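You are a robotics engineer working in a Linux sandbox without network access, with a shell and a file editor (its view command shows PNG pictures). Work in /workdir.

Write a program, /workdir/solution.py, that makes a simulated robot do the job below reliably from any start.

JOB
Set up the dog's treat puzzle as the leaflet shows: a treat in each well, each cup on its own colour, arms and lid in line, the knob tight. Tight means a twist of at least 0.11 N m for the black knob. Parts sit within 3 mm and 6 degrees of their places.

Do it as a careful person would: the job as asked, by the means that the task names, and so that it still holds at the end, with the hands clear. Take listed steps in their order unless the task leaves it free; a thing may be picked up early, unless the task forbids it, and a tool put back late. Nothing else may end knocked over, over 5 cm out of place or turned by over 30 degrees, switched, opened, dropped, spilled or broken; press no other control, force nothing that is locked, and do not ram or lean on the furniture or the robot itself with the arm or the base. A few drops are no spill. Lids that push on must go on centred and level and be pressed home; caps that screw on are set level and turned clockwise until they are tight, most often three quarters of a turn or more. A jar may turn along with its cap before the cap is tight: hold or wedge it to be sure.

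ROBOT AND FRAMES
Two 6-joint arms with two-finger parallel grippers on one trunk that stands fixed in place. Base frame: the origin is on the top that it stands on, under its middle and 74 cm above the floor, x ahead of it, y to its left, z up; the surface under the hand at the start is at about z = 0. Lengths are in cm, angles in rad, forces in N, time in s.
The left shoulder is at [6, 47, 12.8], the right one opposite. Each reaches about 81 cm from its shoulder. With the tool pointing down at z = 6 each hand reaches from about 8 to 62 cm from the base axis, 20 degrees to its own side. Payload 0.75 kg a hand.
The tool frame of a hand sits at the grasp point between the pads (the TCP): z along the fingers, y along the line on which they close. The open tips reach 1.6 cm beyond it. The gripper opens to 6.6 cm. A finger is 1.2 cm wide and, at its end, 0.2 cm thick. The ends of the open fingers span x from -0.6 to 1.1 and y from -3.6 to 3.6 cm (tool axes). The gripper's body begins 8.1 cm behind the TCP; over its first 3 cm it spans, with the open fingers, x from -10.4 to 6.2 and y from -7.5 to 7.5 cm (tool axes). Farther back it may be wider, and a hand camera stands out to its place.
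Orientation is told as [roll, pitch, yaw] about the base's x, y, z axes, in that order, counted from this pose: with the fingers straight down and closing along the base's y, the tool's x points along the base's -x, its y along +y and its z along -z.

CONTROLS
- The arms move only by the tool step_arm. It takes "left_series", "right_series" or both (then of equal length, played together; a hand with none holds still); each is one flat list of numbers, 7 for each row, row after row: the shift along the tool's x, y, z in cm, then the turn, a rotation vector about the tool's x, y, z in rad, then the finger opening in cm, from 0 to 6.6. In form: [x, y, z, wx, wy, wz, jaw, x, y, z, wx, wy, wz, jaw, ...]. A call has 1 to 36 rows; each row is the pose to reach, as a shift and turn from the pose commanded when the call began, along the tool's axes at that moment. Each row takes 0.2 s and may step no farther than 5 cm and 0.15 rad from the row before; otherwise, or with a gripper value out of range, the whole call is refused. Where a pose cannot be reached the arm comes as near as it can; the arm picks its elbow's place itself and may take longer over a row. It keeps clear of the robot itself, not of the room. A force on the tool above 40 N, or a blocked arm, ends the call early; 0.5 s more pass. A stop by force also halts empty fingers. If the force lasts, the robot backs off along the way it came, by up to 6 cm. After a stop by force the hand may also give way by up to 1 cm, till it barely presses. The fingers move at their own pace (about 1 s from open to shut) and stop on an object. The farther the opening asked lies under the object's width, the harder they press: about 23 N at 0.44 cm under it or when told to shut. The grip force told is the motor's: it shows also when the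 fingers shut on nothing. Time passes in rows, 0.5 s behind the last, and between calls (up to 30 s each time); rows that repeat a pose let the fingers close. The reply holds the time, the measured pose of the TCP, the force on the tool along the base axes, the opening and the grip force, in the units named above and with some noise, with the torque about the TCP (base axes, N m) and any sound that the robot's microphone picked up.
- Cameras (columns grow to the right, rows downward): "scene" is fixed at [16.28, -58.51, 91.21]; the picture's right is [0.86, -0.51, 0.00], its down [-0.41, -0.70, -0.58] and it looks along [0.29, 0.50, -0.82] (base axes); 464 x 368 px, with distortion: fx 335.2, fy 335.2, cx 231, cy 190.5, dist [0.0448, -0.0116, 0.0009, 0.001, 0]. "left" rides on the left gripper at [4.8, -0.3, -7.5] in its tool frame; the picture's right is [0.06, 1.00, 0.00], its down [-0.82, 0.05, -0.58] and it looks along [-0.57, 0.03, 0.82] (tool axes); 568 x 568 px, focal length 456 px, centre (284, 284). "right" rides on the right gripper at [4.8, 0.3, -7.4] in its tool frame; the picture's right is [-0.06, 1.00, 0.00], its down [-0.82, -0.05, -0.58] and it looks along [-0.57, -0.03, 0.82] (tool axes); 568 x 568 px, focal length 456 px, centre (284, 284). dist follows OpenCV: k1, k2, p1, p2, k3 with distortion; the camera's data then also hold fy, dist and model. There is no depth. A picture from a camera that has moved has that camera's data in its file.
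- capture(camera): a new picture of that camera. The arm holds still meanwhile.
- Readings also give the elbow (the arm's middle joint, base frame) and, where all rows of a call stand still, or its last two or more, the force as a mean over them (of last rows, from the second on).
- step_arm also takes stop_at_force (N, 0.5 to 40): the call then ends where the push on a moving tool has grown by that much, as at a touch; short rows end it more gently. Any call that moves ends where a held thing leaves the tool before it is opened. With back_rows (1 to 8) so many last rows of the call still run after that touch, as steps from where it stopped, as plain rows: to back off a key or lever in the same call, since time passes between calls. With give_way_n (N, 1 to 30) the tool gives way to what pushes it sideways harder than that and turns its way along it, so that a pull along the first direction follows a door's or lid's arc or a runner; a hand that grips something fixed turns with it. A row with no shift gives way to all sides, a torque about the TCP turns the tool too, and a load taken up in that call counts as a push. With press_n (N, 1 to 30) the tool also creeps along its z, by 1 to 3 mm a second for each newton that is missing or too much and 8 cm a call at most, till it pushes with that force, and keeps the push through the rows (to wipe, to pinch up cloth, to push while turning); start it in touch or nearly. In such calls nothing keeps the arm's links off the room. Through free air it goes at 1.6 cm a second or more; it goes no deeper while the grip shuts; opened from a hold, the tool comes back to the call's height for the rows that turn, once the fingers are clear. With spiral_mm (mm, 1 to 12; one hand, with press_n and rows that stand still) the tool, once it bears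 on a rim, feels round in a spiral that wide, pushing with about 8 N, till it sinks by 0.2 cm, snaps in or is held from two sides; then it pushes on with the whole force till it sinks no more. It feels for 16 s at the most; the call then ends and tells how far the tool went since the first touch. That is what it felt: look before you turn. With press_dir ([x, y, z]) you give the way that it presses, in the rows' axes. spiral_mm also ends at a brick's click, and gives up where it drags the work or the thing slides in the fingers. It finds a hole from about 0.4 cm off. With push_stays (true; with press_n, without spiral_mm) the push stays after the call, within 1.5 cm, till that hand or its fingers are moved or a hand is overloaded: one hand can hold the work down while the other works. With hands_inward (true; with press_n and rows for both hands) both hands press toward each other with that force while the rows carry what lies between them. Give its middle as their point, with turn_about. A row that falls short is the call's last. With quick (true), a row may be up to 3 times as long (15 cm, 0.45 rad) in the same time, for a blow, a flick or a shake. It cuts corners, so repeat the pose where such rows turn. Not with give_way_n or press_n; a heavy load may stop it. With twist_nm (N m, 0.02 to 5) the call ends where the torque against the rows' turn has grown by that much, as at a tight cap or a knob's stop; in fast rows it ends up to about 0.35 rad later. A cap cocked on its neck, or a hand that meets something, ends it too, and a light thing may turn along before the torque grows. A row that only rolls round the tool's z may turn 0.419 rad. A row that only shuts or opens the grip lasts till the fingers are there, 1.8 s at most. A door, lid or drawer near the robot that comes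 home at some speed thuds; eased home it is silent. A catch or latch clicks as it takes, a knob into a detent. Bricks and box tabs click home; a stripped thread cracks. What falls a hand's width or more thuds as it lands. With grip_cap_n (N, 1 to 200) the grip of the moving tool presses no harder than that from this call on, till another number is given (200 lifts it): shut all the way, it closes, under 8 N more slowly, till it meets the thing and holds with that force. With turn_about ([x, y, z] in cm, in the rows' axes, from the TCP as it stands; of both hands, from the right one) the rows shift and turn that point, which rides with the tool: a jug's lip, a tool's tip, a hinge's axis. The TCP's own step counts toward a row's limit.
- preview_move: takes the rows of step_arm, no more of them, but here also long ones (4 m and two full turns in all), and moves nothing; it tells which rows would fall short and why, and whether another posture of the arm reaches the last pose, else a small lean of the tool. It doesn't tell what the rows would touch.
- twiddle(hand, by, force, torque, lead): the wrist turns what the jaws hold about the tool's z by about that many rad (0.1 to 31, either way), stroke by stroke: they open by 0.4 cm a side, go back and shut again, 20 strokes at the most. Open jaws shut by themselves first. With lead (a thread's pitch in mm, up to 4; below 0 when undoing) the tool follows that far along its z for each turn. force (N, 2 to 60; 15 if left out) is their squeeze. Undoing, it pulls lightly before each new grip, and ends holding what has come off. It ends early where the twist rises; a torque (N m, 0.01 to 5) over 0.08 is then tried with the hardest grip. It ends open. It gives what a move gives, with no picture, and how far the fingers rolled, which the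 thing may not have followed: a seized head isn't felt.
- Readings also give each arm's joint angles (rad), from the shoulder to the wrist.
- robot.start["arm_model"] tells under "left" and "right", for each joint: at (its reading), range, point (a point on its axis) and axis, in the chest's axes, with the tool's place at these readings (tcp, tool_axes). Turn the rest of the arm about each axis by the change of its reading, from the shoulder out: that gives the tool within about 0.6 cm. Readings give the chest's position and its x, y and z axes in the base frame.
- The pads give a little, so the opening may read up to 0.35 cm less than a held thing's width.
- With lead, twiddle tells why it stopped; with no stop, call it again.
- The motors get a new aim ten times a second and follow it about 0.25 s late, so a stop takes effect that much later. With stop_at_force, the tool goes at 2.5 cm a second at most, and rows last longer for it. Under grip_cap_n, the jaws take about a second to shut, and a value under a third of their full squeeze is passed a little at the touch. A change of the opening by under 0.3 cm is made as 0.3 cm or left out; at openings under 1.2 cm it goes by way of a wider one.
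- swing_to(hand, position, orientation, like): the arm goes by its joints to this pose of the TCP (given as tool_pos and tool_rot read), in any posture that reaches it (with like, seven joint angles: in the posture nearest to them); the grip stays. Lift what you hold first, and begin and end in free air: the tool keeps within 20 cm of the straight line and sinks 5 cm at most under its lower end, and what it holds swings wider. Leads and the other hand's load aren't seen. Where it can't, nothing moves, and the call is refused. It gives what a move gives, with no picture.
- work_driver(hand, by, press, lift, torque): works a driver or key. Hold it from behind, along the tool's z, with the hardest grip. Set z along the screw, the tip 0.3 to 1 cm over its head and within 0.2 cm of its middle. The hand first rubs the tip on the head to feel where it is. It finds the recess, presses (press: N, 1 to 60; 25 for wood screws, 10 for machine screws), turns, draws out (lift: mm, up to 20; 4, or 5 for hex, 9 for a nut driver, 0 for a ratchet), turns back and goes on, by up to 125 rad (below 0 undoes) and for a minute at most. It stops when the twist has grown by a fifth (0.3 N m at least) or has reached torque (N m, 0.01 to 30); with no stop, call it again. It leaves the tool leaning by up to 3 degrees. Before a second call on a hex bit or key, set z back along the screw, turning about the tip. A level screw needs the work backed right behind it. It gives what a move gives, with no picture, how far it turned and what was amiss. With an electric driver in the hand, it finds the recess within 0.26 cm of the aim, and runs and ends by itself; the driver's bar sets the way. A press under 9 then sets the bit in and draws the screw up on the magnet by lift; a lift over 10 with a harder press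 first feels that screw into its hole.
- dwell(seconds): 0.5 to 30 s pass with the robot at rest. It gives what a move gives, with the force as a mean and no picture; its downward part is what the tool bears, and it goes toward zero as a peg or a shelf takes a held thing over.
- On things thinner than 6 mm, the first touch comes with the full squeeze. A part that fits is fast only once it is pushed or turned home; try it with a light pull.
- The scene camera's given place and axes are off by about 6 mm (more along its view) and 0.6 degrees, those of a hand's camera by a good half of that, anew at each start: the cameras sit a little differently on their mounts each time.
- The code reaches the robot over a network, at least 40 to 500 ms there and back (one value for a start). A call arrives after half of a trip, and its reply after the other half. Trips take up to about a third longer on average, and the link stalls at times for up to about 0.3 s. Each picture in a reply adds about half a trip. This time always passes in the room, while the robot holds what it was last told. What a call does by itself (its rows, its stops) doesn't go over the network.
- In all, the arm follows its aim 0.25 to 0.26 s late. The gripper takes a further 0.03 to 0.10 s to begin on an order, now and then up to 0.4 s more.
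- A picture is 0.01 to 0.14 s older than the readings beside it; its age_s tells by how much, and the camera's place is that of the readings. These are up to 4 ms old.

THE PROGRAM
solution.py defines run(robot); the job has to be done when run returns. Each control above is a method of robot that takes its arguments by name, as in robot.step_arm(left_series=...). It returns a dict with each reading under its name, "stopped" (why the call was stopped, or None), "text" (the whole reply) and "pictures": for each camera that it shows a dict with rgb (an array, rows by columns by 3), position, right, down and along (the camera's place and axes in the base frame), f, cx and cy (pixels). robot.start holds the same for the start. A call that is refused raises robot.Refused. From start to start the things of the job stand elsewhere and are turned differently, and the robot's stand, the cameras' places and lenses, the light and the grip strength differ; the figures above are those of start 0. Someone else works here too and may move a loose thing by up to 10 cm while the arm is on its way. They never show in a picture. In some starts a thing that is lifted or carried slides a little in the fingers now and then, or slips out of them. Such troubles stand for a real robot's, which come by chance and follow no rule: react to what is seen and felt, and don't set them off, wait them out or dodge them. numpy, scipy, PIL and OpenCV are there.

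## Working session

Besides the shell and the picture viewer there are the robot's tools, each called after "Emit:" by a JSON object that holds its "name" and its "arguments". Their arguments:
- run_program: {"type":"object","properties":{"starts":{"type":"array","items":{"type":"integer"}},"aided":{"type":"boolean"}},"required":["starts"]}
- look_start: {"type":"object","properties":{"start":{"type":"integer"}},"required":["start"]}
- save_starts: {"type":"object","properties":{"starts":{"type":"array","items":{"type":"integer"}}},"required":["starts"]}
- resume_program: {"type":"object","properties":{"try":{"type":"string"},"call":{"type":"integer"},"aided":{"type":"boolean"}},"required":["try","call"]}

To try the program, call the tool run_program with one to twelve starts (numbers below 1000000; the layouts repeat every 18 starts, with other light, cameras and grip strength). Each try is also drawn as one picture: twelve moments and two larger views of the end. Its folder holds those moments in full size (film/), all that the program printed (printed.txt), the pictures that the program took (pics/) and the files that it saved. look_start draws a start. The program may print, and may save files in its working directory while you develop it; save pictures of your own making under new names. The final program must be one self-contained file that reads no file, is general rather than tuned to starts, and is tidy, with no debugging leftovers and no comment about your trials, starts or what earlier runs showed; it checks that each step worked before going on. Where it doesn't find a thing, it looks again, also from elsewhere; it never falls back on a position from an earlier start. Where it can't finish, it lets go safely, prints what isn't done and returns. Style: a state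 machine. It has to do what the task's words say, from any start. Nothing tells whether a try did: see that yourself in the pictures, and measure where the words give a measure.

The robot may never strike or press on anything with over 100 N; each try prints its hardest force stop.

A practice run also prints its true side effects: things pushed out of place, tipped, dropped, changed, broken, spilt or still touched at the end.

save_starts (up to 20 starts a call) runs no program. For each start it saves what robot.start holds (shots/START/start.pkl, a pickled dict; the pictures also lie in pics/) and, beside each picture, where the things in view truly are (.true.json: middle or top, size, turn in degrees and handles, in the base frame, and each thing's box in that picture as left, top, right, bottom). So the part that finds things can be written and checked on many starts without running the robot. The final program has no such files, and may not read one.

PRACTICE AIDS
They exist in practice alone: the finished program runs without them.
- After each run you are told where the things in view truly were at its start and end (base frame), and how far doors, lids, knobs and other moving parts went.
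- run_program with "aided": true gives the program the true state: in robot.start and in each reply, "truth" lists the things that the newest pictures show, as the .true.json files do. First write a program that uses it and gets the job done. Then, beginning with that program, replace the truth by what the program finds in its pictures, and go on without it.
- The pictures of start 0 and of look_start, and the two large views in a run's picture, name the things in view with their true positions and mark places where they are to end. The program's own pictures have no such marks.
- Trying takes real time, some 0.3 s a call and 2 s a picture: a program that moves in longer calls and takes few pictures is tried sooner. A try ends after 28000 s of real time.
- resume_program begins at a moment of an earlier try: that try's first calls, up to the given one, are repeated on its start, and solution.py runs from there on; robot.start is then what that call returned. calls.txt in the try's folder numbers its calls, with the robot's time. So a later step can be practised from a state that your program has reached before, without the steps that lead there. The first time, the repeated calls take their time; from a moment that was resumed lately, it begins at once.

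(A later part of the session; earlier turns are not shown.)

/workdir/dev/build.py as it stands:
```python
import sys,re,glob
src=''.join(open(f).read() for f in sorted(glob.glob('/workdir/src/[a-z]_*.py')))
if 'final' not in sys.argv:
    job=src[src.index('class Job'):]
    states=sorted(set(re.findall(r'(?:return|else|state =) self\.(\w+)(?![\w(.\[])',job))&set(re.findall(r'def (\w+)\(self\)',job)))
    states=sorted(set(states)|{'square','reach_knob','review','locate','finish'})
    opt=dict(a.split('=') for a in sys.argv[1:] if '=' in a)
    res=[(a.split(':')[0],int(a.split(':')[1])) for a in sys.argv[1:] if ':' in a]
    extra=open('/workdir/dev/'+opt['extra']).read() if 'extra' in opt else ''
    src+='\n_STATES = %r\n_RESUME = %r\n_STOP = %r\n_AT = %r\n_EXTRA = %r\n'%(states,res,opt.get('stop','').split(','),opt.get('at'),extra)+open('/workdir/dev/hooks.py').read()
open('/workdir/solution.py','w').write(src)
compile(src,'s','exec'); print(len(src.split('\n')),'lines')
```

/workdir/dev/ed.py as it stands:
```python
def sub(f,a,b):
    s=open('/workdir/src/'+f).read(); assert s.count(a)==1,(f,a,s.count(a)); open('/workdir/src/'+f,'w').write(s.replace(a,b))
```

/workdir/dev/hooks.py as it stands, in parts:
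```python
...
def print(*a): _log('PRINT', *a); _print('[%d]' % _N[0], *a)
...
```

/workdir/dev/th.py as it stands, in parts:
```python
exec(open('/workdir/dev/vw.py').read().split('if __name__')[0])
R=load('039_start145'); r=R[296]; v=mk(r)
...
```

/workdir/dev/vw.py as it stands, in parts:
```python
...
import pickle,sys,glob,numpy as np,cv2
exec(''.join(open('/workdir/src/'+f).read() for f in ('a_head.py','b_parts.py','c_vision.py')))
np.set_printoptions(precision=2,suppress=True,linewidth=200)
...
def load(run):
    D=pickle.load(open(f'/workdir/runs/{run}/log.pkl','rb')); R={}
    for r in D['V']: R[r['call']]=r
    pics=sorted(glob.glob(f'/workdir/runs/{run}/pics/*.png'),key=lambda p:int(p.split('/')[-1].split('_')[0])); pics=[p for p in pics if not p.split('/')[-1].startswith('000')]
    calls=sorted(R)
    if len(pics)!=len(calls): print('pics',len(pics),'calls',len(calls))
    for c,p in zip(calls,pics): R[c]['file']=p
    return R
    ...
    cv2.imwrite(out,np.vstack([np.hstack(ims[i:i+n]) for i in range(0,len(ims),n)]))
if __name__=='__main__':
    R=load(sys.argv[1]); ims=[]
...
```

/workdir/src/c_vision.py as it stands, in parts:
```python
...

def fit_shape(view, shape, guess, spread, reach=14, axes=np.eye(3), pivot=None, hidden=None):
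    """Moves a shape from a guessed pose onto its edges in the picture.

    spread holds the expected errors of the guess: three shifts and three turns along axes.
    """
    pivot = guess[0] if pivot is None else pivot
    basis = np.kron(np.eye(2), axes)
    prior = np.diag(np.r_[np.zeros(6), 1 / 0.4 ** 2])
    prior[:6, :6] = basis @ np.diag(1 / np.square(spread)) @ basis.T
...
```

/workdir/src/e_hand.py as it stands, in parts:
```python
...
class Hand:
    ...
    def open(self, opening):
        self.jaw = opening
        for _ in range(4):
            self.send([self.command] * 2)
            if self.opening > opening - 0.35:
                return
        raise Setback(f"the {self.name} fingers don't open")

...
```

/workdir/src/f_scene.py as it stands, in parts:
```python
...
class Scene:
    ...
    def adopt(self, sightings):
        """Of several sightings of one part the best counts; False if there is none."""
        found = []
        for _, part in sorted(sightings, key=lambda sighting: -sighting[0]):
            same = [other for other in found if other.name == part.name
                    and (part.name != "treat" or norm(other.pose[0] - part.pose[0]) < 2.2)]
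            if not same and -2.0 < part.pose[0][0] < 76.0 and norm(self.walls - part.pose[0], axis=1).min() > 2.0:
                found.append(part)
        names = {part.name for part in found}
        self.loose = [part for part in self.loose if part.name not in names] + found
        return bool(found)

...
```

View /workdir/dev/v2.png

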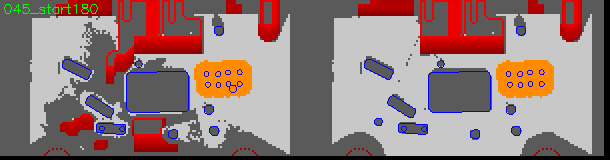

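```bash
cd /workdir/dev && cat > e1.py <<'E'
from ed import sub
sub('f_scene.py','''            if not same and -2.0 < part.pose[0][0] < 76.0 and norm(self.walls - part.pose[0], axis=1).min() > 2.0:
''','''            is_in_the_open = norm((self.walls - part.pose[0])[:, :2], axis=1).min() > 2.0
            if not same and is_in_the_open and -2.0 < part.pose[0][0] < 76.0:
''')
E
python3 e1.py; cat > cmpfit.py <<'E'
"""cmpfit.py OLDSRC OUT RUNS: refits the logged good fits with an old source and today's"""
import sys,pickle,numpy as np,cv2
def env(d):
    g={'__name__':'x'}; exec(open('/workdir/dev/vw.py').read().replace('/workdir/src/',d+'/'),g); return g
O,N=env(sys.argv[1]),env('/workdir/src'); rows=[]; rng=np.random.default_rng(0)
for run in sys.argv[3:]:
    R=N['load'](run)
    for c,r in R.items():
        best={}
        for f in r['fits']:
            if f[0] and f[3]>0.15 and f[2]>max(0.45,best.get(f[0],(0,0,0))[2]): best[f[0]]=f
        if not best: continue
        vs=[E['mk'](r) for E in (O,N)]
        if np.mean(vs[0].image!=vs[1].image)<0.01: continue
        for name,pose,match,seen,cam in best.values():
            guess=(pose[0]+rng.normal(0,0.06,3)*[1,1,0],pose[1]); res=[]
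            for E,v in zip((O,N),vs):
                v.camera=cam; f=E['fit_shape'](v,E['ALL'][name],guess,[.3,.3,.15,.003,.003,.03],4 if name in('sunk','board') else 9); res.append(f)
            rows.append((run,c,name,match,res[0].match,res[1].match,*(np.linalg.norm((f.pose[0]-pose[0])[:2]) for f in res),np.linalg.norm((res[0].pose[0]-res[1].pose[0])[:2])))
pickle.dump(rows,open(sys.argv[2],'wb'))
E
cd /workdir; (python3 dev/cmpfit.py /workdir/old/src_v10 dev/f1.pkl $(cd runs; ls -d 045_*) 2>&1 | tail -3 &) ; python3 dev/cmpfit.py /workdir/old/src_v10 dev/f2.pkl 040_start156 040_start157 035_start123 035_start126 039_start147 039_start149 036_start132 040_start154 040_start159 036_start143 040_start151 040_start155 2>&1 | tail -3; sleep 25; cat > dev/fstat.py <<'E'
import pickle,numpy as np
rows=pickle.load(open('/workdir/dev/f1.pkl','rb'))+pickle.load(open('/workdir/dev/f2.pkl','rb'))
for n in sorted({r[2] for r in rows}):
    a=np.array([r[3:] for r in rows if r[2]==n]); g=a[:,1]>0.6
    print('%-12s n %4d match old %.3f new %.3f  better %3d worse %3d  shift mean %.3f p99 %.3f'%(n,len(a),a[:,1].mean(),a[:,2].mean(),(a[:,2]>a[:,1]+.1).sum(),(a[:,2]<a[:,1]-.1).sum(),a[g,5].mean() if g.any() else 0,np.percentile(a[g,5],99) if g.any() else 0))
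print([(r[0][-3:],r[1],r[2],round(r[3],2),round(r[4],2),round(r[5],2)) for r in rows if r[5]<r[4]-.12 and r[4]>0.6])
E
python3 dev/fstat.py | sed 's/np.float64//g'
```

```text
    ns = sys.modules.get(cls.__module__).__dict__
         ^^^^^^^^^^^^^^^^^^^^^^^^^^^^^^^^^^^^^^^^
AttributeError: 'NoneType' object has no attribute '__dict__'. Did you mean: '__dir__'?
    ns = sys.modules.get(cls.__module__).__dict__
         ^^^^^^^^^^^^^^^^^^^^^^^^^^^^^^^^^^^^^^^^
AttributeError: 'NoneType' object has no attribute '__dict__'. Did you mean: '__dir__'?Traceback (most recent call last):
  File "/workdir/dev/fstat.py", line 2, in <module>
    rows=pickle.load(open('/workdir/dev/f1.pkl','rb'))+pickle.load(open('/workdir/dev/f2.pkl','rb'))
                     ~~~~^^^^^^^^^^^^^^^^^^^^^^^^^^^^
FileNotFoundError: [Errno 2] No such file or directory: '/workdir/dev/f1.pkl'
```

```bash
cd /workdir; sed -i "s/'__name__':'x'/'__name__':'sys'/" dev/cmpfit.py; python3 dev/cmpfit.py /workdir/old/src_v10 dev/f1.pkl $(cd runs; ls -d 045_*) > dev/o1.txt 2>&1 &
cd /workdir; python3 dev/cmpfit.py /workdir/old/src_v10 dev/f2.pkl 040_start156 040_start157 035_start123 035_start126 039_start147 039_start149 036_start132 040_start154 040_start159 036_start143 040_start151 040_start155 2>&1 | tail -3; wait; tail -3 dev/o1.txt; python3 dev/fstat.py | sed 's/np.float64//g'
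```

```text
blue cup     n  131 match old 0.862 new 0.862  better   0 worse   0  shift mean 0.001 p99 0.010
blue cup/0   n    7 match old 0.892 new 0.892  better   0 worse   0  shift mean 0.000 p99 0.000
blue cup/1   n    5 match old 0.647 new 0.647  better   0 worse   0  shift mean 0.000 p99 0.001
board        n 1026 match old 0.866 new 0.866  better   7 worse   5  shift mean 0.008 p99 0.106
green cup    n  136 match old 0.833 new 0.834  better   0 worse   0  shift mean 0.001 p99 0.007
green cup/0  n    1 match old 0.529 new 0.529  better   0 worse   0  shift mean 0.000 p99 0.000
green cup/1  n    1 match old 0.719 new 0.719  better   0 worse   0  shift mean 0.000 p99 0.000
knob         n  311 match old 0.933 new 0.933  better   0 worse   0  shift mean 0.000 p99 0.010
lid          n  363 match old 0.835 new 0.835  better   0 worse   0  shift mean 0.002 p99 0.017
orange arm   n  332 match old 0.762 new 0.762  better   0 worse   0  shift mean 0.000 p99 0.004
red cup      n  126 match old 0.892 new 0.892  better   0 worse   0  shift mean 0.000 p99 0.004
spacer       n  158 match old 0.892 new 0.894  better   2 worse   1  shift mean 0.006 p99 0.062
sunk         n  111 match old 0.986 new 0.986  better   0 worse   0  shift mean 0.000 p99 0.000
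teal arm     n  384 match old 0.792 new 0.792  better   0 worse   0  shift mean 0.001 p99 0.017
treat        n  517 match old 0.938 new 0.938  better   1 worse   0  shift mean 0.000 p99 0.007
treat/0      n   10 match old 0.749 new 0.759  better   0 worse   0  shift mean 0.001 p99 0.003
yellow cup   n  140 match old 0.894 new 0.896  better   1 worse   0  shift mean 0.001 p99 0.006
yellow cup/0 n    9 match old 0.889 new 0.889  better   0 worse   0  shift mean 0.001 p99 0.002
yellow cup/1 n    7 match old 0.739 new 0.739  better   0 worse   0  shift mean 0.002 p99 0.005
[('180', 45, 'board', (0.97), (0.97), (0.84)), ('180', 257, 'board', (0.98), (0.98), (0.76)), ('123', 62, 'spacer', (0.93), (0.83), (0.5))]
```

```bash
cd /workdir; python3 - <<'E'
import pickle
rows=pickle.load(open('/workdir/dev/f1.pkl','rb'))+pickle.load(open('/workdir/dev/f2.pkl','rb'))
for r in rows:
    if r[2]=='board' and abs(r[4]-r[5])>0.05 or r[2]=='spacer' and abs(r[4]-r[5])>0.05: print(r[0],r[1],r[2],*['%.2f'%x for x in r[3:]])
E
```

```text
045_start180 11 board 0.92 0.83 0.95 0.08 0.02 0.09
045_start180 13 board 0.88 0.87 0.98 0.02 0.05 0.03
045_start180 38 board 0.91 0.91 0.81 0.00 0.04 0.03
045_start180 43 board 0.91 0.91 0.80 0.00 0.00 0.00
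045_start180 45 board 0.97 0.97 0.84 0.00 0.01 0.01
045_start180 194 board 0.79 0.78 0.84 0.01 0.22 0.22
045_start180 233 board 0.83 0.87 0.95 0.04 0.07 0.08
045_start180 246 board 1.00 1.00 0.95 0.00 0.04 0.04
045_start180 248 board 0.99 0.99 0.94 0.00 0.01 0.01
045_start180 250 board 0.91 0.91 0.99 0.00 0.01 0.01
045_start180 257 board 0.98 0.98 0.76 0.06 0.07 0.13
045_start180 266 board 1.00 1.00 0.88 0.05 0.08 0.07
045_start180 270 board 0.72 0.69 0.75 0.06 0.07 0.02
045_start180 285 board 0.97 0.97 0.92 0.00 0.01 0.01
045_start180 294 board 0.98 0.98 0.91 0.04 0.09 0.08
045_start180 305 board 0.81 0.81 0.95 0.01 0.17 0.16
045_start180 354 board 0.81 0.82 0.95 0.00 0.18 0.18
045_start180 356 board 0.74 0.77 0.96 0.03 0.06 0.07
045_start180 382 board 0.74 0.68 0.83 0.11 0.16 0.27
040_start156 11 spacer 0.71 0.71 0.77 0.01 0.01 0.01
040_start156 59 spacer 1.00 0.67 0.84 0.17 0.07 0.11
040_start156 63 spacer 0.71 0.67 0.74 0.05 0.05 0.00
035_start123 43 board 0.74 0.74 0.81 0.00 0.01 0.01
035_start123 49 board 0.84 0.91 0.98 0.00 0.00 0.00
035_start123 62 spacer 0.93 0.83 0.50 0.05 0.07 0.03
035_start126 324 board 0.81 0.94 0.87 0.01 0.03 0.05
039_start147 63 spacer 0.95 0.84 0.79 0.18 0.16 0.02
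039_start149 17 spacer 0.55 0.57 0.62 0.25 0.21 0.04
040_start154 62 spacer 0.79 0.74 0.88 0.03 0.03 0.01
040_start159 15 spacer 0.67 0.54 0.46 0.56 0.56 0.01
040_start159 49 board 0.88 0.88 1.00 0.00 0.01 0.01
```

```bash
cd /workdir; cp -r src old/src_v11; python3 dev/build.py; cat dev/sum.sh; df -h . | tail -1
```

```text
2343 lines
#!/bin/bash
# sum.sh RUN [from to]: drops, sightings and setbacks
awk -v a=${2:-0} -v b=${3:-99999} '$1>=a && $1<=b' /workdir/runs/$1/log.txt | grep "DROP [a-z]* .*row\|PRINT\|adopt\|STAND_UP\|SET_ASIDE\|SQUARE\|TEXT\|Traceback\|Error" | grep -v "PRINT DROP\|heard: thud$" | cut -c1-${4:-170}
/dev/vda        252G   13G   70G  15% /
```

Emit:
{"name": "run_program", "arguments": {"starts": [180,186,187,188,189,190,191,192,193,194,195,196]}}

```text
start 180: the program ran to its end; ended at 1194 s after 639 calls; force stops 0; side effects: none; picture: runs/046_start180/film.png
truly, at the start (base frame, cm): puzzle board middle [39.9, -3.3, 5.2], turned -89.0 degrees; red puzzle cup middle [18.7, -11.1, 1.9], turned 32.0 degrees; yellow puzzle cup middle [70.4, -34.1, 1.9], turned 169.0 degrees; blue puzzle cup middle [20.4, -31.6, 1.9], turned -76.0 degrees; green puzzle cup middle [31.0, -28.9, 1.9], turned -37.0 degrees; white spacer middle [25.1, 37.0, 0.5], turned -103.0 degrees; orange puzzle arm middle [21.5, 20.1, 1.2], turned 87.0 degrees; teal puzzle arm middle [32.5, 25.7, 1.2], turned -122.0 degrees; purple puzzle lid middle [51.6, 37.0, 0.6], turned 64.0 degrees; round dog treat middle [43.4, -28.4, 1.2], turned -87.0 degrees; round dog treat middle [43.3, -33.7, 1.2], turned -87.0 degrees; round dog treat middle [43.7, -38.8, 1.2], turned -87.0 degrees; round dog treat middle [43.8, -44.4, 1.2], turned -87.0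 degrees; round dog treat middle [48.8, -27.7, 1.2], turned -87.0 degrees; round dog treat middle [48.7, -33.4, 1.2], turned -87.0 degrees; round dog treat middle [49.4, -38.7, 1.2], turned -87.0 degrees
truly, at the end (base frame, cm): puzzle board middle [31.8, -5.4, 5.2], turned -90.0 degrees; red puzzle cup middle [25.7, 6.2, 4.2], turned 120.0 degrees; blue puzzle cup middle [38.1, -16.8, 4.2], turned -126.0 degrees; green puzzle cup middle [38.1, 6.2, 4.2], turned -16.0 degrees; orange puzzle arm middle [31.9, -5.4, 4.4], turned 90.0 degrees; teal puzzle arm middle [31.8, -5.4, 6.7], turned -90.0 degrees; purple puzzle lid middle [31.8, -5.4, 8.4], turned -90.0 degrees; black knob middle [31.8, -5.4, 10.5], turned 119.0 degrees; steel treat tray middle [46.3, -36.2, 0.5], turned -87.0 degrees
[639] The puzzle is set up.
calls 639 robot time 1193.6 real 2374

start 186: the program ran to its end; ended at 987 s after 622 calls; force stops 0; side effects: none; picture: runs/046_start186/film.png
truly, at the start (base frame, cm): puzzle board middle [36.6, 3.8, 5.2], turned 80.0 degrees; red puzzle cup middle [30.5, -45.0, 1.9], turned 157.0 degrees; yellow puzzle cup middle [25.5, -19.9, 1.9], turned -167.0 degrees; blue puzzle cup middle [16.2, -36.5, 1.9], turned -93.0 degrees; green puzzle cup middle [13.0, -23.3, 1.9], turned -173.0 degrees; white spacer middle [26.6, 43.4, 0.5], turned 173.0 degrees; orange puzzle arm middle [47.8, 33.5, 1.2], turned -92.0 degrees; teal puzzle arm middle [31.0, 29.1, 1.2], turned -37.0 degrees; purple puzzle lid middle [61.3, 42.9, 0.6], turned 80.0 degrees; round dog treat middle [43.0, -20.6, 1.2], turned -96.0 degrees; round dog treat middle [42.2, -25.8, 1.2], turned -96.0 degrees; round dog treat middle [41.8, -30.9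, 1.2], turned -96.0 degrees; round dog treat middle [41.0, -36.4, 1.2], turned -96.0 degrees; round dog treat middle [48.6, -20.7, 1.2], turned -96.0 degrees; round dog treat middle [47.5, -26.4, 1.2], turned -96.0 degrees; round dog treat middle [47.5, -31.7, 1.2], turned -96.0 degrees
truly, at the end (base frame, cm): puzzle board middle [36.4, 3.9, 5.2], turned 80.0 degrees; red puzzle cup middle [40.6, -8.4, 4.2], turned -130.0 degrees; yellow puzzle cup middle [44.6, 14.0, 4.2], turned -75.0 degrees; blue puzzle cup middle [32.4, 16.2, 4.2], turned -30.0 degrees; green puzzle cup middle [28.3, -6.2, 4.2], turned 175.0 degrees; orange puzzle arm middle [36.5, 3.9, 4.4], turned -100.0 degrees; teal puzzle arm middle [36.4, 3.9, 6.7], turned -100.0 degrees; purple puzzle lid middle [36.4, 3.9, 8.4], turned -99.0 degrees; black knob middle [36.4, 3.9, 10.5], turned -30.0 degrees; steel treat tray middle [44.8, -28.7, 0.5], turned -96.0 degrees
[622] The puzzle is set up.
calls 622 robot time 986.9 real 2010

start 187: the program ran to its end; ended at 1039 s after 665 calls; force stops 0; side effects: none; picture: runs/046_start187/film.png
truly, at the start (base frame, cm): puzzle board middle [35.2, -0.3, 5.2], turned -169.0 degrees; red puzzle cup middle [52.1, -53.0, 1.9], turned -4.0 degrees; yellow puzzle cup middle [36.4, -31.5, 1.9], turned -167.0 degrees; blue puzzle cup middle [26.3, -26.6, 1.9], turned 22.0 degrees; green puzzle cup middle [36.2, -49.7, 1.9], turned -74.0 degrees; white spacer middle [28.7, 44.1, 0.5], turned 177.0 degrees; orange puzzle arm middle [44.4, 26.4, 1.2], turned -92.0 degrees; teal puzzle arm middle [27.7, 30.6, 1.2], turned 3.0 degrees; purple puzzle lid middle [60.7, 32.1, 0.6], turned 88.0 degrees; round dog treat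 middle [45.5, -24.6, 1.2], turned -90.0 degrees; round dog treat middle [45.2, -29.8, 1.2], turned -90.0 degrees; round dog treat middle [45.2, -34.9, 1.2], turned -90.0 degrees; round dog treat middle [45.0, -40.6, 1.2], turned -90.0 degrees; round dog treat middle [51.0, -24.1, 1.2], turned -90.0 degrees; round dog treat middle [50.5, -29.9, 1.2], turned -90.0 degrees; round dog treat middle [51.0, -35.2, 1.2], turned -90.0 degrees
truly, at the end (base frame, cm): puzzle board middle [35.2, -0.3, 5.2], turned -169.0 degrees; red puzzle cup middle [45.3, 7.9, 4.2], turned 89.0 degrees; yellow puzzle cup middle [22.8, 3.7, 4.2], turned -93.0 degrees; blue puzzle cup middle [25.0, -8.5, 4.2], turned 41.0 degrees; green puzzle cup middle [47.7, -4.2, 4.2], turned 22.0 degrees; white spacer middle [35.2, -0.3, 2.8], turned 126.0 degrees; orange puzzle arm middle [35.2, -0.2, 4.4], turned 10.0 degrees; teal puzzle arm middle [35.2, -0.2, 6.7], turned 10.0 degrees; purple puzzle lid middle [35.2, -0.2, 8.4], turned -166.0 degrees; black knob middle [35.2, -0.3, 10.5], turned 109.0 degrees; steel treat tray middle [48.0, -32.5, 0.5], turned -90.0 degrees
[128] the treat has moved
[665] The puzzle is set up.
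calls 665 robot time 1038.5 real 2142

start 188: the program ran to its end; ended at 1117 s after 648 calls; force stops 0; side effects: none; picture: runs/046_start188/film.png
truly, at the start (base frame, cm): puzzle board middle [34.4, 6.3, 5.2], turned -18.0 degrees; red puzzle cup middle [36.2, -52.1, 1.9], turned -81.0 degrees; yellow puzzle cup middle [27.0, -29.0, 1.9], turned 96.0 degrees; blue puzzle cup middle [51.8, -43.5, 1.9], turned -162.0 degrees; green puzzle cup middle [25.2, -16.5, 1.9], turned 79.0 degrees; white spacer middle [49.6, 30.9, 0.5], turned 55.0 degrees; orange puzzle arm middle [38.3, 32.5, 1.2], turned -100.0 degrees; teal puzzle arm middle [21.2, 38.6, 1.2], turned 91.0 degrees; purple puzzle lid middle [61.9, 33.5, 0.6], turned 167.0 degrees; round dog treat middle [40.4, -17.8, 1.2], turned -89.0 degrees; round dog treat middle [40.3, -23.0, 1.2], turned -89.0 degrees; round dog treat middle [40.4, -28.2, 1.2], turned -89.0 degrees; round dog treat middle [40.4, -33.8, 1.2], turned -89.0 degrees; round dog treat middle [45.9, -17.2, 1.2], turned -89.0 degrees; round dog treat middle [45.6, -23.0, 1.2], turned -89.0 degrees; round dog treat middle [46.2, -28.2, 1.2], turned -89.0 degrees
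truly, at the end (base frame, cm): puzzle board middle [34.4, 6.3, 5.2], turned -18.0 degrees; red puzzle cup middle [21.5, 4.0, 4.2], turned -15.0 degrees; yellow puzzle cup middle [43.4, -3.0, 4.2], turned 119.0 degrees; blue puzzle cup middle [47.3, 8.7, 4.2], turned -23.0 degrees; green puzzle cup middle [25.4, 15.7, 4.2], turned 109.0 degrees; orange puzzle arm middle [34.4, 6.3, 4.4], turned -17.0 degrees; teal puzzle arm middle [34.4, 6.3, 6.7], turned -18.0 degrees; purple puzzle lid middle [34.4, 6.3, 8.4], turned 162.0 degrees; black knob middle [34.4, 6.3, 10.5], turned 125.0 degrees; steel treat tray middle [43.2, -25.7, 0.5], turned -89.0 degrees
[174] the left hand doesn't come to rest where it should
[648] The puzzle is set up.
calls 648 robot time 1116.9 real 2305

start 189: the program ran to its end; ended at 972 s after 601 calls; force stops 0; side effects: none; picture: runs/046_start189/film.png
truly, at the start (base frame, cm): puzzle board middle [29.7, -10.3, 5.2], turned 0.0 degrees; red puzzle cup middle [32.5, -59.4, 1.9], turned -30.0 degrees; yellow puzzle cup middle [19.3, -35.6, 1.9], turned 67.0 degrees; blue puzzle cup middle [28.1, -32.6, 1.9], turned -163.0 degrees; green puzzle cup middle [65.9, -26.1, 1.9], turned -101.0 degrees; white spacer middle [46.9, 13.6, 0.5], turned -96.0 degrees; teal puzzle arm middle [28.3, 9.0, 1.2], turned -7.0 degrees; purple puzzle lid middle [24.0, 40.0, 0.6], turned 173.0 degrees; round dog treat middle [42.1, -28.8, 1.2], turned -93.0 degrees; round dog treat middle [41.5, -34.0, 1.2], turned -93.0 degrees; round dog treat middle [41.2, -39.1, 1.2], turned -93.0 degrees; round dog treat middle [40.7, -44.7, 1.2], turned -93.0 degrees; round dog treat middle [47.6, -28.6, 1.2], turned -93.0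 degrees; round dog treat middle [46.8, -34.3, 1.2], turned -93.0 degrees; round dog treat middle [47.0, -39.6, 1.2], turned -93.0 degrees; round dog treat middle [46.6, -45.3, 1.2], turned -93.0 degrees
truly, at the end (base frame, cm): puzzle board middle [29.7, -10.3, 5.2], turned 0.0 degrees; red puzzle cup middle [18.2, -16.4, 4.2], turned 65.0 degrees; yellow puzzle cup middle [41.3, -16.5, 4.2], turned 22.0 degrees; blue puzzle cup middle [41.2, -4.1, 4.2], turned -146.0 degrees; green puzzle cup middle [18.3, -4.0, 4.2], turned 104.0 degrees; orange puzzle arm middle [29.8, -10.3, 4.4], turned 180.0 degrees; teal puzzle arm middle [29.6, -10.3, 6.7], turned 0.0 degrees; purple puzzle lid middle [29.7, -10.3, 8.4], turned -2.0 degrees; round dog treat middle [18.3, -3.9, 3.1], turned -27.0 degrees; round dog treat middle [41.2, -4.0, 3.1], turned -46.0 degrees; round dog treat middle [41.1, -16.5, 3.1], turned -61.0 degrees; round dog treat middle [18.2, -16.3, 3.1], turned -12.0 degrees; black knob middle [29.7, -10.3, 10.5], turned 141.0 degrees; steel treat tray middle [44.1, -36.8, 0.5], turned -93.0 degrees
[601] The puzzle is set up.
calls 601 robot time 972.3 real 2077

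start 190: the program ran to its end; ended at 933 s after 622 calls; force stops 0; side effects: none; picture: runs/046_start190/film.png
truly, at the start (base frame, cm): puzzle board middle [32.5, 5.1, 5.2], turned -6.0 degrees; red puzzle cup middle [33.5, -49.9, 1.9], turned -144.0 degrees; yellow puzzle cup middle [22.7, -12.9, 1.9], turned -115.0 degrees; blue puzzle cup middle [53.4, -37.4, 1.9], turned 110.0 degrees; green puzzle cup middle [50.5, -18.2, 1.9], turned -16.0 degrees; white spacer middle [50.9, 31.5, 0.5], turned 67.0 degrees; orange puzzle arm middle [42.6, 23.9, 1.2], turned 9.0 degrees; teal puzzle arm middle [27.2, 37.1, 1.2], turned -89.0 degrees; purple puzzle lid middle [65.5, 32.1, 0.6], turned 118.0 degrees; round dog treat middle [36.4, -20.6, 1.2], turned -90.0 degrees; round dog treat middle [36.1, -25.8, 1.2], turned -90.0 degrees; round dog treat middle [36.1, -31.0, 1.2], turned -90.0 degrees; round dog treat middle [35.8, -36.6, 1.2], turned -90.0 degrees; round dog treat middle [42.0, -20.2, 1.2], turned -90.0 degrees; round dog treat middle [41.4, -26.0, 1.2], turned -90.0 degrees; round dog treat middle [41.8, -31.2, 1.2], turned -90.0 degrees
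truly, at the end (base frame, cm): puzzle board middle [32.5, 5.1, 5.2], turned -6.0 degrees; red puzzle cup middle [20.5, 0.2, 4.2], turned -65.0 degrees; yellow puzzle cup middle [43.4, -2.3, 4.2], turned -99.0 degrees; blue puzzle cup middle [44.6, 10.0, 4.2], turned -85.0 degrees; green puzzle cup middle [21.8, 12.5, 4.2], turned 71.0 degrees; white spacer middle [32.6, 5.0, 2.8], turned -14.0 degrees; orange puzzle arm middle [32.6, 5.1, 4.4], turned -6.0 degrees; teal puzzle arm middle [32.6, 5.0, 6.7], turned -6.0 degrees; purple puzzle lid middle [32.5, 5.1, 8.4], turned 174.0 degrees; black knob middle [32.5, 5.1, 10.5], turned -133.0 degrees; steel treat tray middle [38.9, -28.6, 0.5], turned -90.0 degrees
[622] The puzzle is set up.
calls 622 robot time 933.4 real 2010

start 191: the program ran to its end; ended at 1086 s after 684 calls; force stops 0; side effects: none; picture: runs/046_start191/film.png
truly, at the start (base frame, cm): puzzle board middle [35.6, 5.5, 5.2], turned 60.0 degrees; red puzzle cup middle [27.6, -40.5, 1.9], turned -61.0 degrees; yellow puzzle cup middle [49.1, -47.6, 1.9], turned -154.0 degrees; blue puzzle cup middle [22.1, -28.8, 1.9], turned -106.0 degrees; green puzzle cup middle [28.9, -17.5, 1.9], turned -8.0 degrees; white spacer middle [61.9, 35.9, 0.5], turned 151.0 degrees; orange puzzle arm middle [43.6, 36.2, 1.2], turned -72.0 degrees; teal puzzle arm middle [30.8, 33.4, 1.2], turned -122.0 degrees; purple puzzle lid middle [51.7, 49.4, 0.6], turned 169.0 degrees; round dog treat middle [38.0, -22.2, 1.2], turned -83.0 degrees; round dog treat middle [38.3, -27.4, 1.2], turned -83.0 degrees; round dog treat middle [39.0, -32.5, 1.2], turned -83.0 degrees; round dog treat middle [39.4, -38.1, 1.2], turned -83.0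 degrees; round dog treat middle [43.4, -21.1, 1.2], turned -83.0 degrees; round dog treat middle [43.6, -26.8, 1.2], turned -83.0 degrees; round dog treat middle [44.7, -32.0, 1.2], turned -83.0 degrees
truly, at the end (base frame, cm): puzzle board middle [35.7, 5.5, 5.2], turned 60.0 degrees; red puzzle cup middle [35.3, -7.6, 4.2], turned -9.0 degrees; yellow puzzle cup middle [46.9, 12.3, 4.2], turned -4.0 degrees; blue puzzle cup middle [36.1, 18.5, 4.2], turned -44.0 degrees; green puzzle cup middle [24.6, -1.4, 4.2], turned -8.0 degrees; orange puzzle arm middle [35.6, 5.5, 4.4], turned -120.0 degrees; teal puzzle arm middle [35.6, 5.6, 6.7], turned 59.0 degrees; purple puzzle lid middle [35.7, 5.6, 8.4], turned 63.0 degrees; black knob middle [35.7, 5.5, 10.5], turned -130.0 degrees; steel treat tray middle [41.4, -29.7, 0.5], turned -83.0 degrees
[443] the right hand was stopped: stopped in row 6 (right hand): the held thing left the tool; the commanded pose is now the measured one
[684] The puzzle is set up.
calls 684 robot time 1085.8 real 2135

start 192: the program ran to its end; ended at 1269 s after 759 calls; force stops 0; side effects: none; picture: runs/046_start192/film.png
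truly, at the start (base frame, cm): puzzle board middle [34.2, 5.2, 5.2], turned -168.0 degrees; red puzzle cup middle [27.8, -19.7, 1.9], turned 135.0 degrees; yellow puzzle cup middle [63.7, -20.0, 1.9], turned 83.0 degrees; green puzzle cup middle [24.9, -39.7, 1.9], turned 69.0 degrees; white spacer middle [27.3, 56.1, 0.5], turned 22.0 degrees; orange puzzle arm middle [40.6, 34.3, 1.2], turned -66.0 degrees; teal puzzle arm middle [16.3, 27.9, 1.2], turned -143.0 degrees; purple puzzle lid middle [65.4, 40.1, 0.6], turned -170.0 degrees; round dog treat middle [40.0, -18.5, 1.2], turned -86.0 degrees; round dog treat middle [40.1, -23.7, 1.2], turned -86.0 degrees; round dog treat middle [40.4, -28.8, 1.2], turned -86.0 degrees; round dog treat middle [40.6, -34.4, 1.2], turned -86.0 degrees; round dog treat middle [45.5, -17.7, 1.2], turned -86.0 degrees; round dog treat middle [45.4, -23.5, 1.2], turned -86.0 degrees; round dog treat middle [46.2, -28.7, 1.2], turned -86.0 degrees; round dog treat middle [46.5, -34.4, 1.2], turned -86.0 degrees
truly, at the end (base frame, cm): puzzle board middle [38.9, 12.9, 5.2], turned -169.0 degrees; red puzzle cup middle [49.1, 21.1, 4.2], turned 146.0 degrees; yellow puzzle cup middle [26.3, 16.8, 4.2], turned 80.0 degrees; blue puzzle cup middle [28.7, 4.7, 4.2], turned -168.0 degrees; green puzzle cup middle [51.5, 9.0, 4.2], turned 133.0 degrees; orange puzzle arm middle [38.9, 12.8, 4.4], turned 11.0 degrees; teal puzzle arm middle [38.9, 12.8, 6.7], turned 11.0 degrees; purple puzzle lid middle [38.9, 12.9, 8.4], turned -169.0 degrees; black knob middle [38.9, 12.9, 10.5], turned 109.0 degrees; steel treat tray middle [43.0, -26.2, 0.5], turned -86.0 degrees
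[630] the red cup doesn't go down
[759] The puzzle is set up.
calls 759 robot time 1268.6 real 2434

start 193: the program ran to its end; ended at 1252 s after 749 calls; force stops 0; side effects: none; picture: runs/046_start193/film.png
truly, at the start (base frame, cm): puzzle board middle [36.8, 1.0, 5.2], turned 69.0 degrees; yellow puzzle cup middle [11.5, -30.8, 1.9], turned 113.0 degrees; blue puzzle cup middle [20.8, -32.2, 1.9], turned -178.0 degrees; green puzzle cup middle [29.0, -29.7, 1.9], turned -70.0 degrees; white spacer middle [40.6, 23.7, 0.5], turned -66.0 degrees; orange puzzle arm middle [13.8, 26.0, 1.2], turned 54.0 degrees; teal puzzle arm middle [37.8, 35.5, 1.2], turned 33.0 degrees; purple puzzle lid middle [26.4, 54.9, 0.6], turned -177.0 degrees; round dog treat middle [40.5, -24.6, 1.2], turned -90.0 degrees; round dog treat middle [40.2, -29.8, 1.2], turned -90.0 degrees; round dog treat middle [40.2, -34.9, 1.2], turned -90.0 degrees; round dog treat middle [40.0, -40.6, 1.2], turned -90.0 degrees; round dog treat middle [46.0, -24.1, 1.2], turned -90.0 degrees; round dog treat middle [45.5, -29.9, 1.2], turned -90.0 degrees; round dog treat middle [46.0, -35.2, 1.2], turned -90.0 degrees; round dog treat middle [45.9, -40.8, 1.2], turned -90.0 degrees
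truly, at the end (base frame, cm): puzzle board middle [36.7, 1.2, 5.2], turned 70.0 degrees; red puzzle cup middle [38.5, -11.6, 4.2], turned 151.0 degrees; yellow puzzle cup middle [46.4, 9.9, 4.2], turned 95.0 degrees; blue puzzle cup middle [34.9, 14.2, 4.2], turned -119.0 degrees; green puzzle cup middle [26.9, -7.3, 4.2], turned -45.0 degrees; orange puzzle arm middle [36.7, 1.2, 4.4], turned 69.0 degrees; teal puzzle arm middle [36.6, 1.3, 6.7], turned -109.0 degrees; purple puzzle lid middle [36.6, 1.2, 8.4], turned 67.0 degrees; black knob middle [36.7, 1.2, 10.5], turned 67.0 degrees; steel treat tray middle [43.0, -32.5, 0.5], turned -90.0 degrees; dog treat tin middle [65.0, -54.0, 6.5], turned -115.0 degrees
[569] the treat isn't where it was
[749] The puzzle is set up.
calls 749 robot time 1251.6 real 3247

start 194: the program ran to its end; ended at 1059 s after 709 calls; force stops 0; side effects: none; picture: runs/046_start194/film.png
truly, at the start (base frame, cm): puzzle board middle [27.9, 9.5, 5.2], turned 165.0 degrees; red puzzle cup middle [52.6, -41.2, 1.9], turned 12.0 degrees; yellow puzzle cup middle [22.1, -18.4, 1.9], turned 96.0 degrees; blue puzzle cup middle [53.2, -24.2, 1.9], turned 107.0 degrees; green puzzle cup middle [31.5, -45.1, 1.9], turned 129.0 degrees; white spacer middle [54.9, 46.1, 0.5], turned 85.0 degrees; orange puzzle arm middle [31.9, 35.2, 1.2], turned -108.0 degrees; teal puzzle arm middle [26.0, 59.7, 1.2], turned -91.0 degrees; purple puzzle lid middle [45.9, 38.9, 0.6], turned -90.0 degrees; round dog treat middle [38.2, -14.4, 1.2], turned -94.0 degrees; round dog treat middle [37.6, -19.6, 1.2], turned -94.0 degrees; round dog treat middle [37.3, -24.7, 1.2], turned -94.0 degrees; round dog treat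 middle [36.7, -30.3, 1.2], turned -94.0 degrees; round dog treat middle [42.9, -20.1, 1.2], turned -94.0 degrees; round dog treat middle [43.0, -25.4, 1.2], turned -94.0 degrees; round dog treat middle [42.6, -31.0, 1.2], turned -94.0 degrees
truly, at the end (base frame, cm): puzzle board middle [27.9, 9.5, 5.2], turned 165.0 degrees; red puzzle cup middle [40.7, 12.6, 4.2], turned -19.0 degrees; yellow puzzle cup middle [18.4, 18.5, 4.2], turned 69.0 degrees; blue puzzle cup middle [15.3, 6.5, 4.2], turned 145.0 degrees; green puzzle cup middle [37.5, 0.6, 4.2], turned -150.0 degrees; orange puzzle arm middle [27.9, 9.5, 4.4], turned -15.0 degrees; teal puzzle arm middle [28.0, 9.5, 6.7], turned 165.0 degrees; purple puzzle lid middle [28.0, 9.5, 8.4], turned 165.0 degrees; black knob middle [27.9, 9.5, 10.5], turned -74.0 degrees
[59] the left hand was stopped: stopped in row 14 (left hand): the held thing left the tool; the commanded pose is now the measured one
[589] the yellow cup doesn't go down
[604] the left hand doesn't come to rest where it should
[709] The puzzle is set up.
calls 709 robot time 1058.5 real 2356

start 195: the program ran to its end; ended at 1028 s after 579 calls; force stops 0; side effects: none; picture: runs/046_start195/film.png
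truly, at the start (base frame, cm): puzzle board middle [28.1, -5.9, 5.2], turned 149.0 degrees; red puzzle cup middle [21.4, -29.0, 1.9], turned -42.0 degrees; yellow puzzle cup middle [51.0, -11.1, 1.9], turned 105.0 degrees; blue puzzle cup middle [23.7, -50.8, 1.9], turned 67.0 degrees; green puzzle cup middle [19.1, -37.6, 1.9], turned -78.0 degrees; white spacer middle [43.6, 15.1, 0.5], turned -1.0 degrees; orange puzzle arm middle [45.9, 24.5, 1.2], turned 9.0 degrees; teal puzzle arm middle [24.8, 20.8, 1.2], turned -78.0 degrees; purple puzzle lid middle [42.0, 46.4, 0.6], turned 121.0 degrees; round dog treat middle [49.4, -33.3, 1.2], turned -103.0 degrees; round dog treat middle [47.9, -38.3, 1.2], turned -103.0 degrees; round dog treat middle [46.9, -43.3, 1.2], turned -103.0 degrees; round dog treat middle [45.4, -48.7, 1.2], turned -103.0 degrees; round dog treat middle [54.9, -34.1, 1.2], turned -103.0 degrees; round dog treat middle [53.2, -39.6, 1.2], turned -103.0 degrees; round dog treat middle [52.4, -44.8, 1.2], turned -103.0 degrees
truly, at the end (base frame, cm): puzzle board middle [28.1, -6.0, 5.2], turned 149.0 degrees; red puzzle cup middle [41.3, -6.5, 4.2], turned -58.0 degrees; yellow puzzle cup middle [21.4, 5.2, 4.2], turned 109.0 degrees; blue puzzle cup middle [15.1, -5.4, 4.2], turned 127.0 degrees; green puzzle cup middle [34.9, -17.1, 4.2], turned -37.0 degrees; orange puzzle arm middle [28.1, -6.0, 4.4], turned -31.0 degrees; teal puzzle arm middle [28.1, -5.9, 6.7], turned -31.0 degrees; purple puzzle lid middle [28.1, -6.0, 8.4], turned 149.0 degrees; black knob middle [28.1, -6.0, 10.5], turned -131.0 degrees; steel treat tray middle [50.1, -41.6, 0.5], turned -103.0 degrees
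[579] The puzzle is set up.
calls 579 robot time 1028.1 real 2161

start 196: the program ran to its end; ended at 934 s after 613 calls; force stops 0; side effects: none; picture: runs/046_start196/film.png
truly, at the start (base frame, cm): puzzle board middle [28.2, 2.3, 5.2], turned -88.0 degrees; red puzzle cup middle [58.5, -27.8, 1.9], turned -1.0 degrees; yellow puzzle cup middle [46.2, -2.2, 1.9], turned 173.0 degrees; blue puzzle cup middle [38.1, -53.2, 1.9], turned -146.0 degrees; green puzzle cup middle [19.2, -32.8, 1.9], turned 19.0 degrees; white spacer middle [27.1, 54.1, 0.5], turned -21.0 degrees; orange puzzle arm middle [37.8, 47.0, 1.2], turned 93.0 degrees; teal puzzle arm middle [16.5, 31.0, 1.2], turned 11.0 degrees; purple puzzle lid middle [51.7, 31.1, 0.6], turned -172.0 degrees; round dog treat middle [41.1, -23.6, 1.2], turned -112.0 degrees; round dog treat middle [38.8, -28.3, 1.2], turned -112.0 degrees; round dog treat middle [37.0, -33.0, 1.2], turned -112.0 degrees; round dog treat middle [34.6, -38.1, 1.2], turned -112.0 degrees; round dog treat middle [46.4, -25.2, 1.2], turned -112.0 degrees; round dog treat middle [43.8, -30.4, 1.2], turned -112.0 degrees; round dog treat middle [42.2, -35.4, 1.2], turned -112.0 degrees
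truly, at the end (base frame, cm): puzzle board middle [28.1, 2.5, 5.2], turned -88.0 degrees; red puzzle cup middle [21.5, 13.8, 4.2], turned -36.0 degrees; yellow puzzle cup middle [22.3, -9.1, 4.2], turned 162.0 degrees; blue puzzle cup middle [34.7, -8.8, 4.2], turned -157.0 degrees; green puzzle cup middle [33.9, 14.1, 4.2], turned 59.0 degrees; orange puzzle arm middle [28.1, 2.4, 4.4], turned 92.0 degrees; teal puzzle arm middle [28.1, 2.4, 6.7], turned -88.0 degrees; purple puzzle lid middle [28.1, 2.4, 8.4], turned 92.0 degrees; black knob middle [28.1, 2.5, 10.5], turned 132.0 degrees; steel treat tray middle [40.4, -31.8, 0.5], turned -112.0 degrees
[613] The puzzle is set up.
calls 613 robot time 933.6 real 2037
```

```bash
cd /workdir; for s in 180 187 188 191 192 193 194; do echo == $s; sh dev/sum.sh 046_start$s; done; grep "inspect yellow" runs/046_start180/log.txt; awk '$1>=618 && $1<=660' runs/046_start192/log.txt | cut -c1-170; ls runs/046_start180/film
```

```text
== 180
 639 PRINT The puzzle is set up.
== 187
 128 PRINT the treat has moved
 133   adopt [('treat', [51.2, -24.3, 0.3], 'yaw 54 lean 0'), ('treat', [50.7, -30.2, 0.3], 'yaw 44 lean 0'), ('treat', [50.9, -41.2, 0.3], 'yaw 172 lean 0'), ('treat', [
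 359 SQUARE orange arm on the post 
 370 SQUARE orange arm on the post 
 441   adopt [('treat', [51.0, -35.4, 0.2], 'yaw 26 lean 0')]
 471   adopt [('treat', [45.7, -24.8, 0.2], 'yaw 25 lean 0'), ('treat', [45.3, -30.0, 0.2], 'yaw 23 lean 0')]
 561 SQUARE orange arm on the post 
 665 PRINT The puzzle is set up.
== 188
  72    TEXT step_arm the left tool went since the first touch: [-0.04, 0.13, -6.38]
  78   adopt [('orange arm', [37.0, 25.3, 0.3], 'yaw 80 lean 0')]
 102    TEXT step_arm the left tool went since the first touch: [-0.04, 0.07, -5.56] / stopped in row 3 (left hand): it sank and bears again, or is held from two sides; t
 172    TEXT step_arm left hand out of reach, approached as far as the arm can: row 3 (row 3: the arm would meet the robot's body; short by 0.4 cm and 0.0 rad)
 173    TEXT step_arm left hand out of reach, approached as far as the arm can: row 1 (row 1: the arm would meet the robot's body; short by 1.1 cm and 0.017 rad)
 174    TEXT step_arm left hand out of reach, approached as far as the arm can: row 1 (row 1: the arm would meet the robot's body; short by 0.8 cm and 0.017 rad)
 174 PRINT the left hand doesn't come to rest where it should
 297    TEXT step_arm the left tool went since the first touch: [-0.13, 0.28, -0.41] / stopped in row 3 (left hand): it sank and bears again, or is held from two sides; t
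 648 PRINT The puzzle is set up.
== 191
 344 SQUARE orange arm on the post 
 443    TEXT step_arm stopped in row 6 (right hand): the held thing left the tool; the commanded pose is now the measured one
 443 PRINT the right hand was stopped: stopped in row 6 (right hand): the held thing left the tool; the commanded pose is now the measured one
 451   adopt [('treat', [16.1, 3.3, 0.2], 'yaw 107 lean 0')]
 502   adopt [('treat', [43.0, -21.7, 0.2], 'yaw 109 lean 0')]
 684 PRINT The puzzle is set up.
== 192
 630 PRINT the red cup doesn't go down
 759 PRINT The puzzle is set up.
== 193
 288    TEXT step_arm the left tool went since the first touch: [-0.02, 0.05, -0.14] / stopped in row 3 (left hand): it sank and bears again, or is held from two sides; t
 292 SQUARE orange arm on the post 
 569 PRINT the treat isn't where it was
 573   adopt [('treat', [46.0, -24.3, 0.2], 'yaw 27 lean 0')]
 749 PRINT The puzzle is set up.
== 194
  59    TEXT step_arm stopped in row 14 (left hand): the held thing left the tool; the commanded pose is now the measured one
  59 PRINT the left hand was stopped: stopped in row 14 (left hand): the held thing left the tool; the commanded pose is now the measured one
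  64   adopt [('spacer', [41.6, 28.6, 0.2], 'yaw 56 lean 0')]
 589 PRINT the yellow cup doesn't go down
 604 PRINT the left hand doesn't come to rest where it should
 605 SET_ASIDE  
 709 PRINT The puzzle is set up.
 565   inspect yellow cup seen 0.42 match 1.00 off [-0.01  0.02 -0.12] yaw -32.3 +-5.0
 626   inspect yellow cup seen 0.25 match 1.00 off [ 0.04  0.01 -0.04] yaw -0.0 +-8.5
 621   load seen 0.73 match 0.52 d [0. 0. 0.] [0. 0. 0.] at [0.07 0.   3.2 ] open 4.59
 621   board left OK seen 0.26 match 1.00 tw [ 0.01  0.08 -0.06] [-0.1 -0.  -0.1] slack 0.012 [39.05 13.51] -168.4
 621   inspect lid seen 0.18 match 0.90 off [-0.08  0.   -0.04] yaw 0.1 +-0.2
 621   inspect teal arm seen 0.03 match 0.88 off [-0.07  0.02 -0.01] yaw -1.2 +-1.1
 621   inspect orange arm seen 0.00 match 0.00 off [0. 0. 0.] yaw 0.5 +-57.3
 621 LOWER  left yaw 4.71 tilt 0.00 along 0.0 cost 0.41 spot None
 622     nudge z 5.20 miss [ 0.02  0.14 -0.04] ang 0.2 
 623   load seen 0.75 match 0.31 d [0. 0. 0.] [0. 0. 0.] at [0.07 0.   3.2 ] open 4.59
 623   board left OK seen 0.33 match 1.00 tw [ 0.01 -0.02  0.02] [ 0. -0.  0.] slack 0.009 [39.05 13.5 ] -168.4
 623   inspect lid seen 0.18 match 0.81 off [-0.07  0.02 -0.04] yaw -0.3 +-0.2
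 623   inspect teal arm seen 0.08 match 0.95 off [-0.09  0.03 -0.01] yaw -0.9 +-0.4
 623   inspect orange arm seen 0.05 match 1.00 off [-0.09  0.02 -0.02] yaw -0.8 +-0.8
 624     nudge z 4.35 miss [-0.03  0.01 -0.08] ang 0.3 
 624   settle n=1 [-0.03  0.01 -0.08] bias [-1. -6. -2.  0.  0. -3.]
 624 INSERT  
 625     nudge z 3.10 miss [-0.11  0.08 -0.61] ang 0.6 T
 626     nudge z 2.80 miss [-0.12  0.1  -0.75] ang 0.7 T
 627     nudge z 2.20 miss [-0.09  0.15 -0.96] ang 0.8 T
 628     nudge z 1.90 miss [-0.14  0.19 -1.05] ang 1.0 T
 629     nudge z 1.70 miss [-0.13  0.21 -1.01] ang 1.1 T
 630 PRINT the red cup doesn't go down
 630 RECOVER  
 631 CARRY  
 634   load seen 0.83 match 0.94 d [ 0.19 -0.02  0.37] [ 0.1 -0.1 -0. ] at [ 0.26 -0.02  3.57] open 4.62
 634   board left OK seen 0.28 match 1.00 tw [ 0.    0.01 -0.03] [-0.1 -0.  -0.1] slack 0.012 [39.05 13.5 ] -168.4
 634   inspect lid seen 0.18 match 0.94 off [-0.07  0.01 -0.03] yaw -0.1 +-0.2
 634   inspect teal arm seen 0.05 match 0.85 off [-0.09  0.01 -0.02] yaw 0.0 +-0.8
 634   inspect orange arm seen 0.01 match 1.00 off [-0.03  0.01 -0.  ] yaw -3.9 +-3.2
 634 LOWER  left yaw 4.71 tilt 0.00 along 0.0 cost 0.41 spot None
 635     nudge z 5.20 miss [-0.09 -0.06  0.04] ang 0.5 
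 636   load seen 0.82 match 0.92 d [-0.    0.01 -0.  ] [-0.  -0.1 -0. ] at [ 0.26 -0.01  3.57] open 4.62
 636   board left OK seen 0.32 match 1.00 tw [ 0.02 -0.02  0.02] [ 0. -0.  0.] slack 0.010 [39.06 13.49] -168.4
 636   inspect lid seen 0.17 match 0.83 off [-0.08  0.02 -0.03] yaw -0.4 +-0.2
 636   inspect teal arm seen 0.08 match 0.95 off [-0.1   0.04 -0.01] yaw -0.6 +-0.4
 636   inspect orange arm seen 0.08 match 1.00 off [-0.08  0.04 -0.  ] yaw -1.4 +-0.4
 637     nudge z 4.35 miss [ 0.02  0.01 -0.  ] ang 0.9 
 637   settle n=1 [ 0.02  0.01 -0.  ] bias [ 1. -5. -3.  1.  1.  1.]
 637 INSERT  
 638     nudge z 3.10 miss [-0.01  0.04 -0.02] ang 1.0 T
 639     nudge z 2.20 miss [-0.01  0.04 -0.14] ang 0.9 T
 639 RELEASE  
 640   jaw (5.8999999999999995,) 5.92 calls 1 tips 4.32
 641 CHECK  
 642   board left OK seen 0.37 match 1.00 tw [ 0.01 -0.   -0.01] [-0.  0.  0.] slack 0.012 [39.06 13.49] -168.4
 642   inspect lid seen 0.24 match 0.95 off [-0.08  0.   -0.04] yaw -0.3 +-0.1
 642   inspect teal arm seen 0.10 match 1.00 off [-0.09  0.02 -0.01] yaw -0.4 +-0.2
 642   inspect orange arm seen 0.09 match 1.00 off [-0.06  0.03  0.  ] yaw -0.3 +-0.2
 642   inspect red cup seen 0.30 match 1.00 off [-0.02  0.05 -0.11] yaw 78.2 +-5.8
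 642 NEXT_STEP  
 642 LOCATE yellow cup on its colour 
 642 PLAN  
 642 APPROACH  right yaw 0.97 tilt 0.60 along 0.0 cost 0.30 spot None
 648   refit yellow cup seen 0.85 match 0.94 tw [-0.23 -0.12  0.43] [ 0. -0. -0.]
 648 GRASP  
 649     nudge z 5.64 miss [-0.02  0.1   0.15] ang 0.4 
 650   refit yellow cup seen 0.62 match 0.95 tw [-0.04 -0.11  0.03] [ 0. -0.  0.]
 651     nudge z 4.97 miss [-0.08 -0.12 -0.17] ang 0.2 
 651   settle n=1 [-0.08 -0.12 -0.17] bias [ -2.   3.  11.   2. -12.  -5.]
 652     nudge z 3.07 miss [ 0.02 -0.09 -0.09] ang 0.3 
 653     nudge z 2.47 miss [ 0.01 -0.01  0.08] ang 0.3 
 653   settle n=1 [ 0.01 -0.01  0.08] bias [ -2.   3.  11.   0. -12.  -4.]
 654   jaw (10.0,) 4.62 calls 1 tips 1.81
 656   load seen 0.77 match 1.00 d [-0.04  0.01 -0.  ] [-0. -0.  0.] at [1.72 0.01 2.63] open 4.62
 656 CARRY  
 660   load seen 0.77 match 0.96 d [0.01 0.   0.02] [0. 0. 0.] at [1.72 0.02 2.65] open 4.62
 660   board right OK seen 0.01 match 1.00 tw [ 0.02 -0.07 -0.  ] [-0. -0.  0.] slack 0.929 [39.06 13.49] -168.4
00_0s.png
01_36s.png
02_89s.png
03_132s.png
04_196s.png
05_272s.png
06_428s.png
07_591s.png
08_732s.png
09_860s.png
10_1062s.png
11_1194s.png
```

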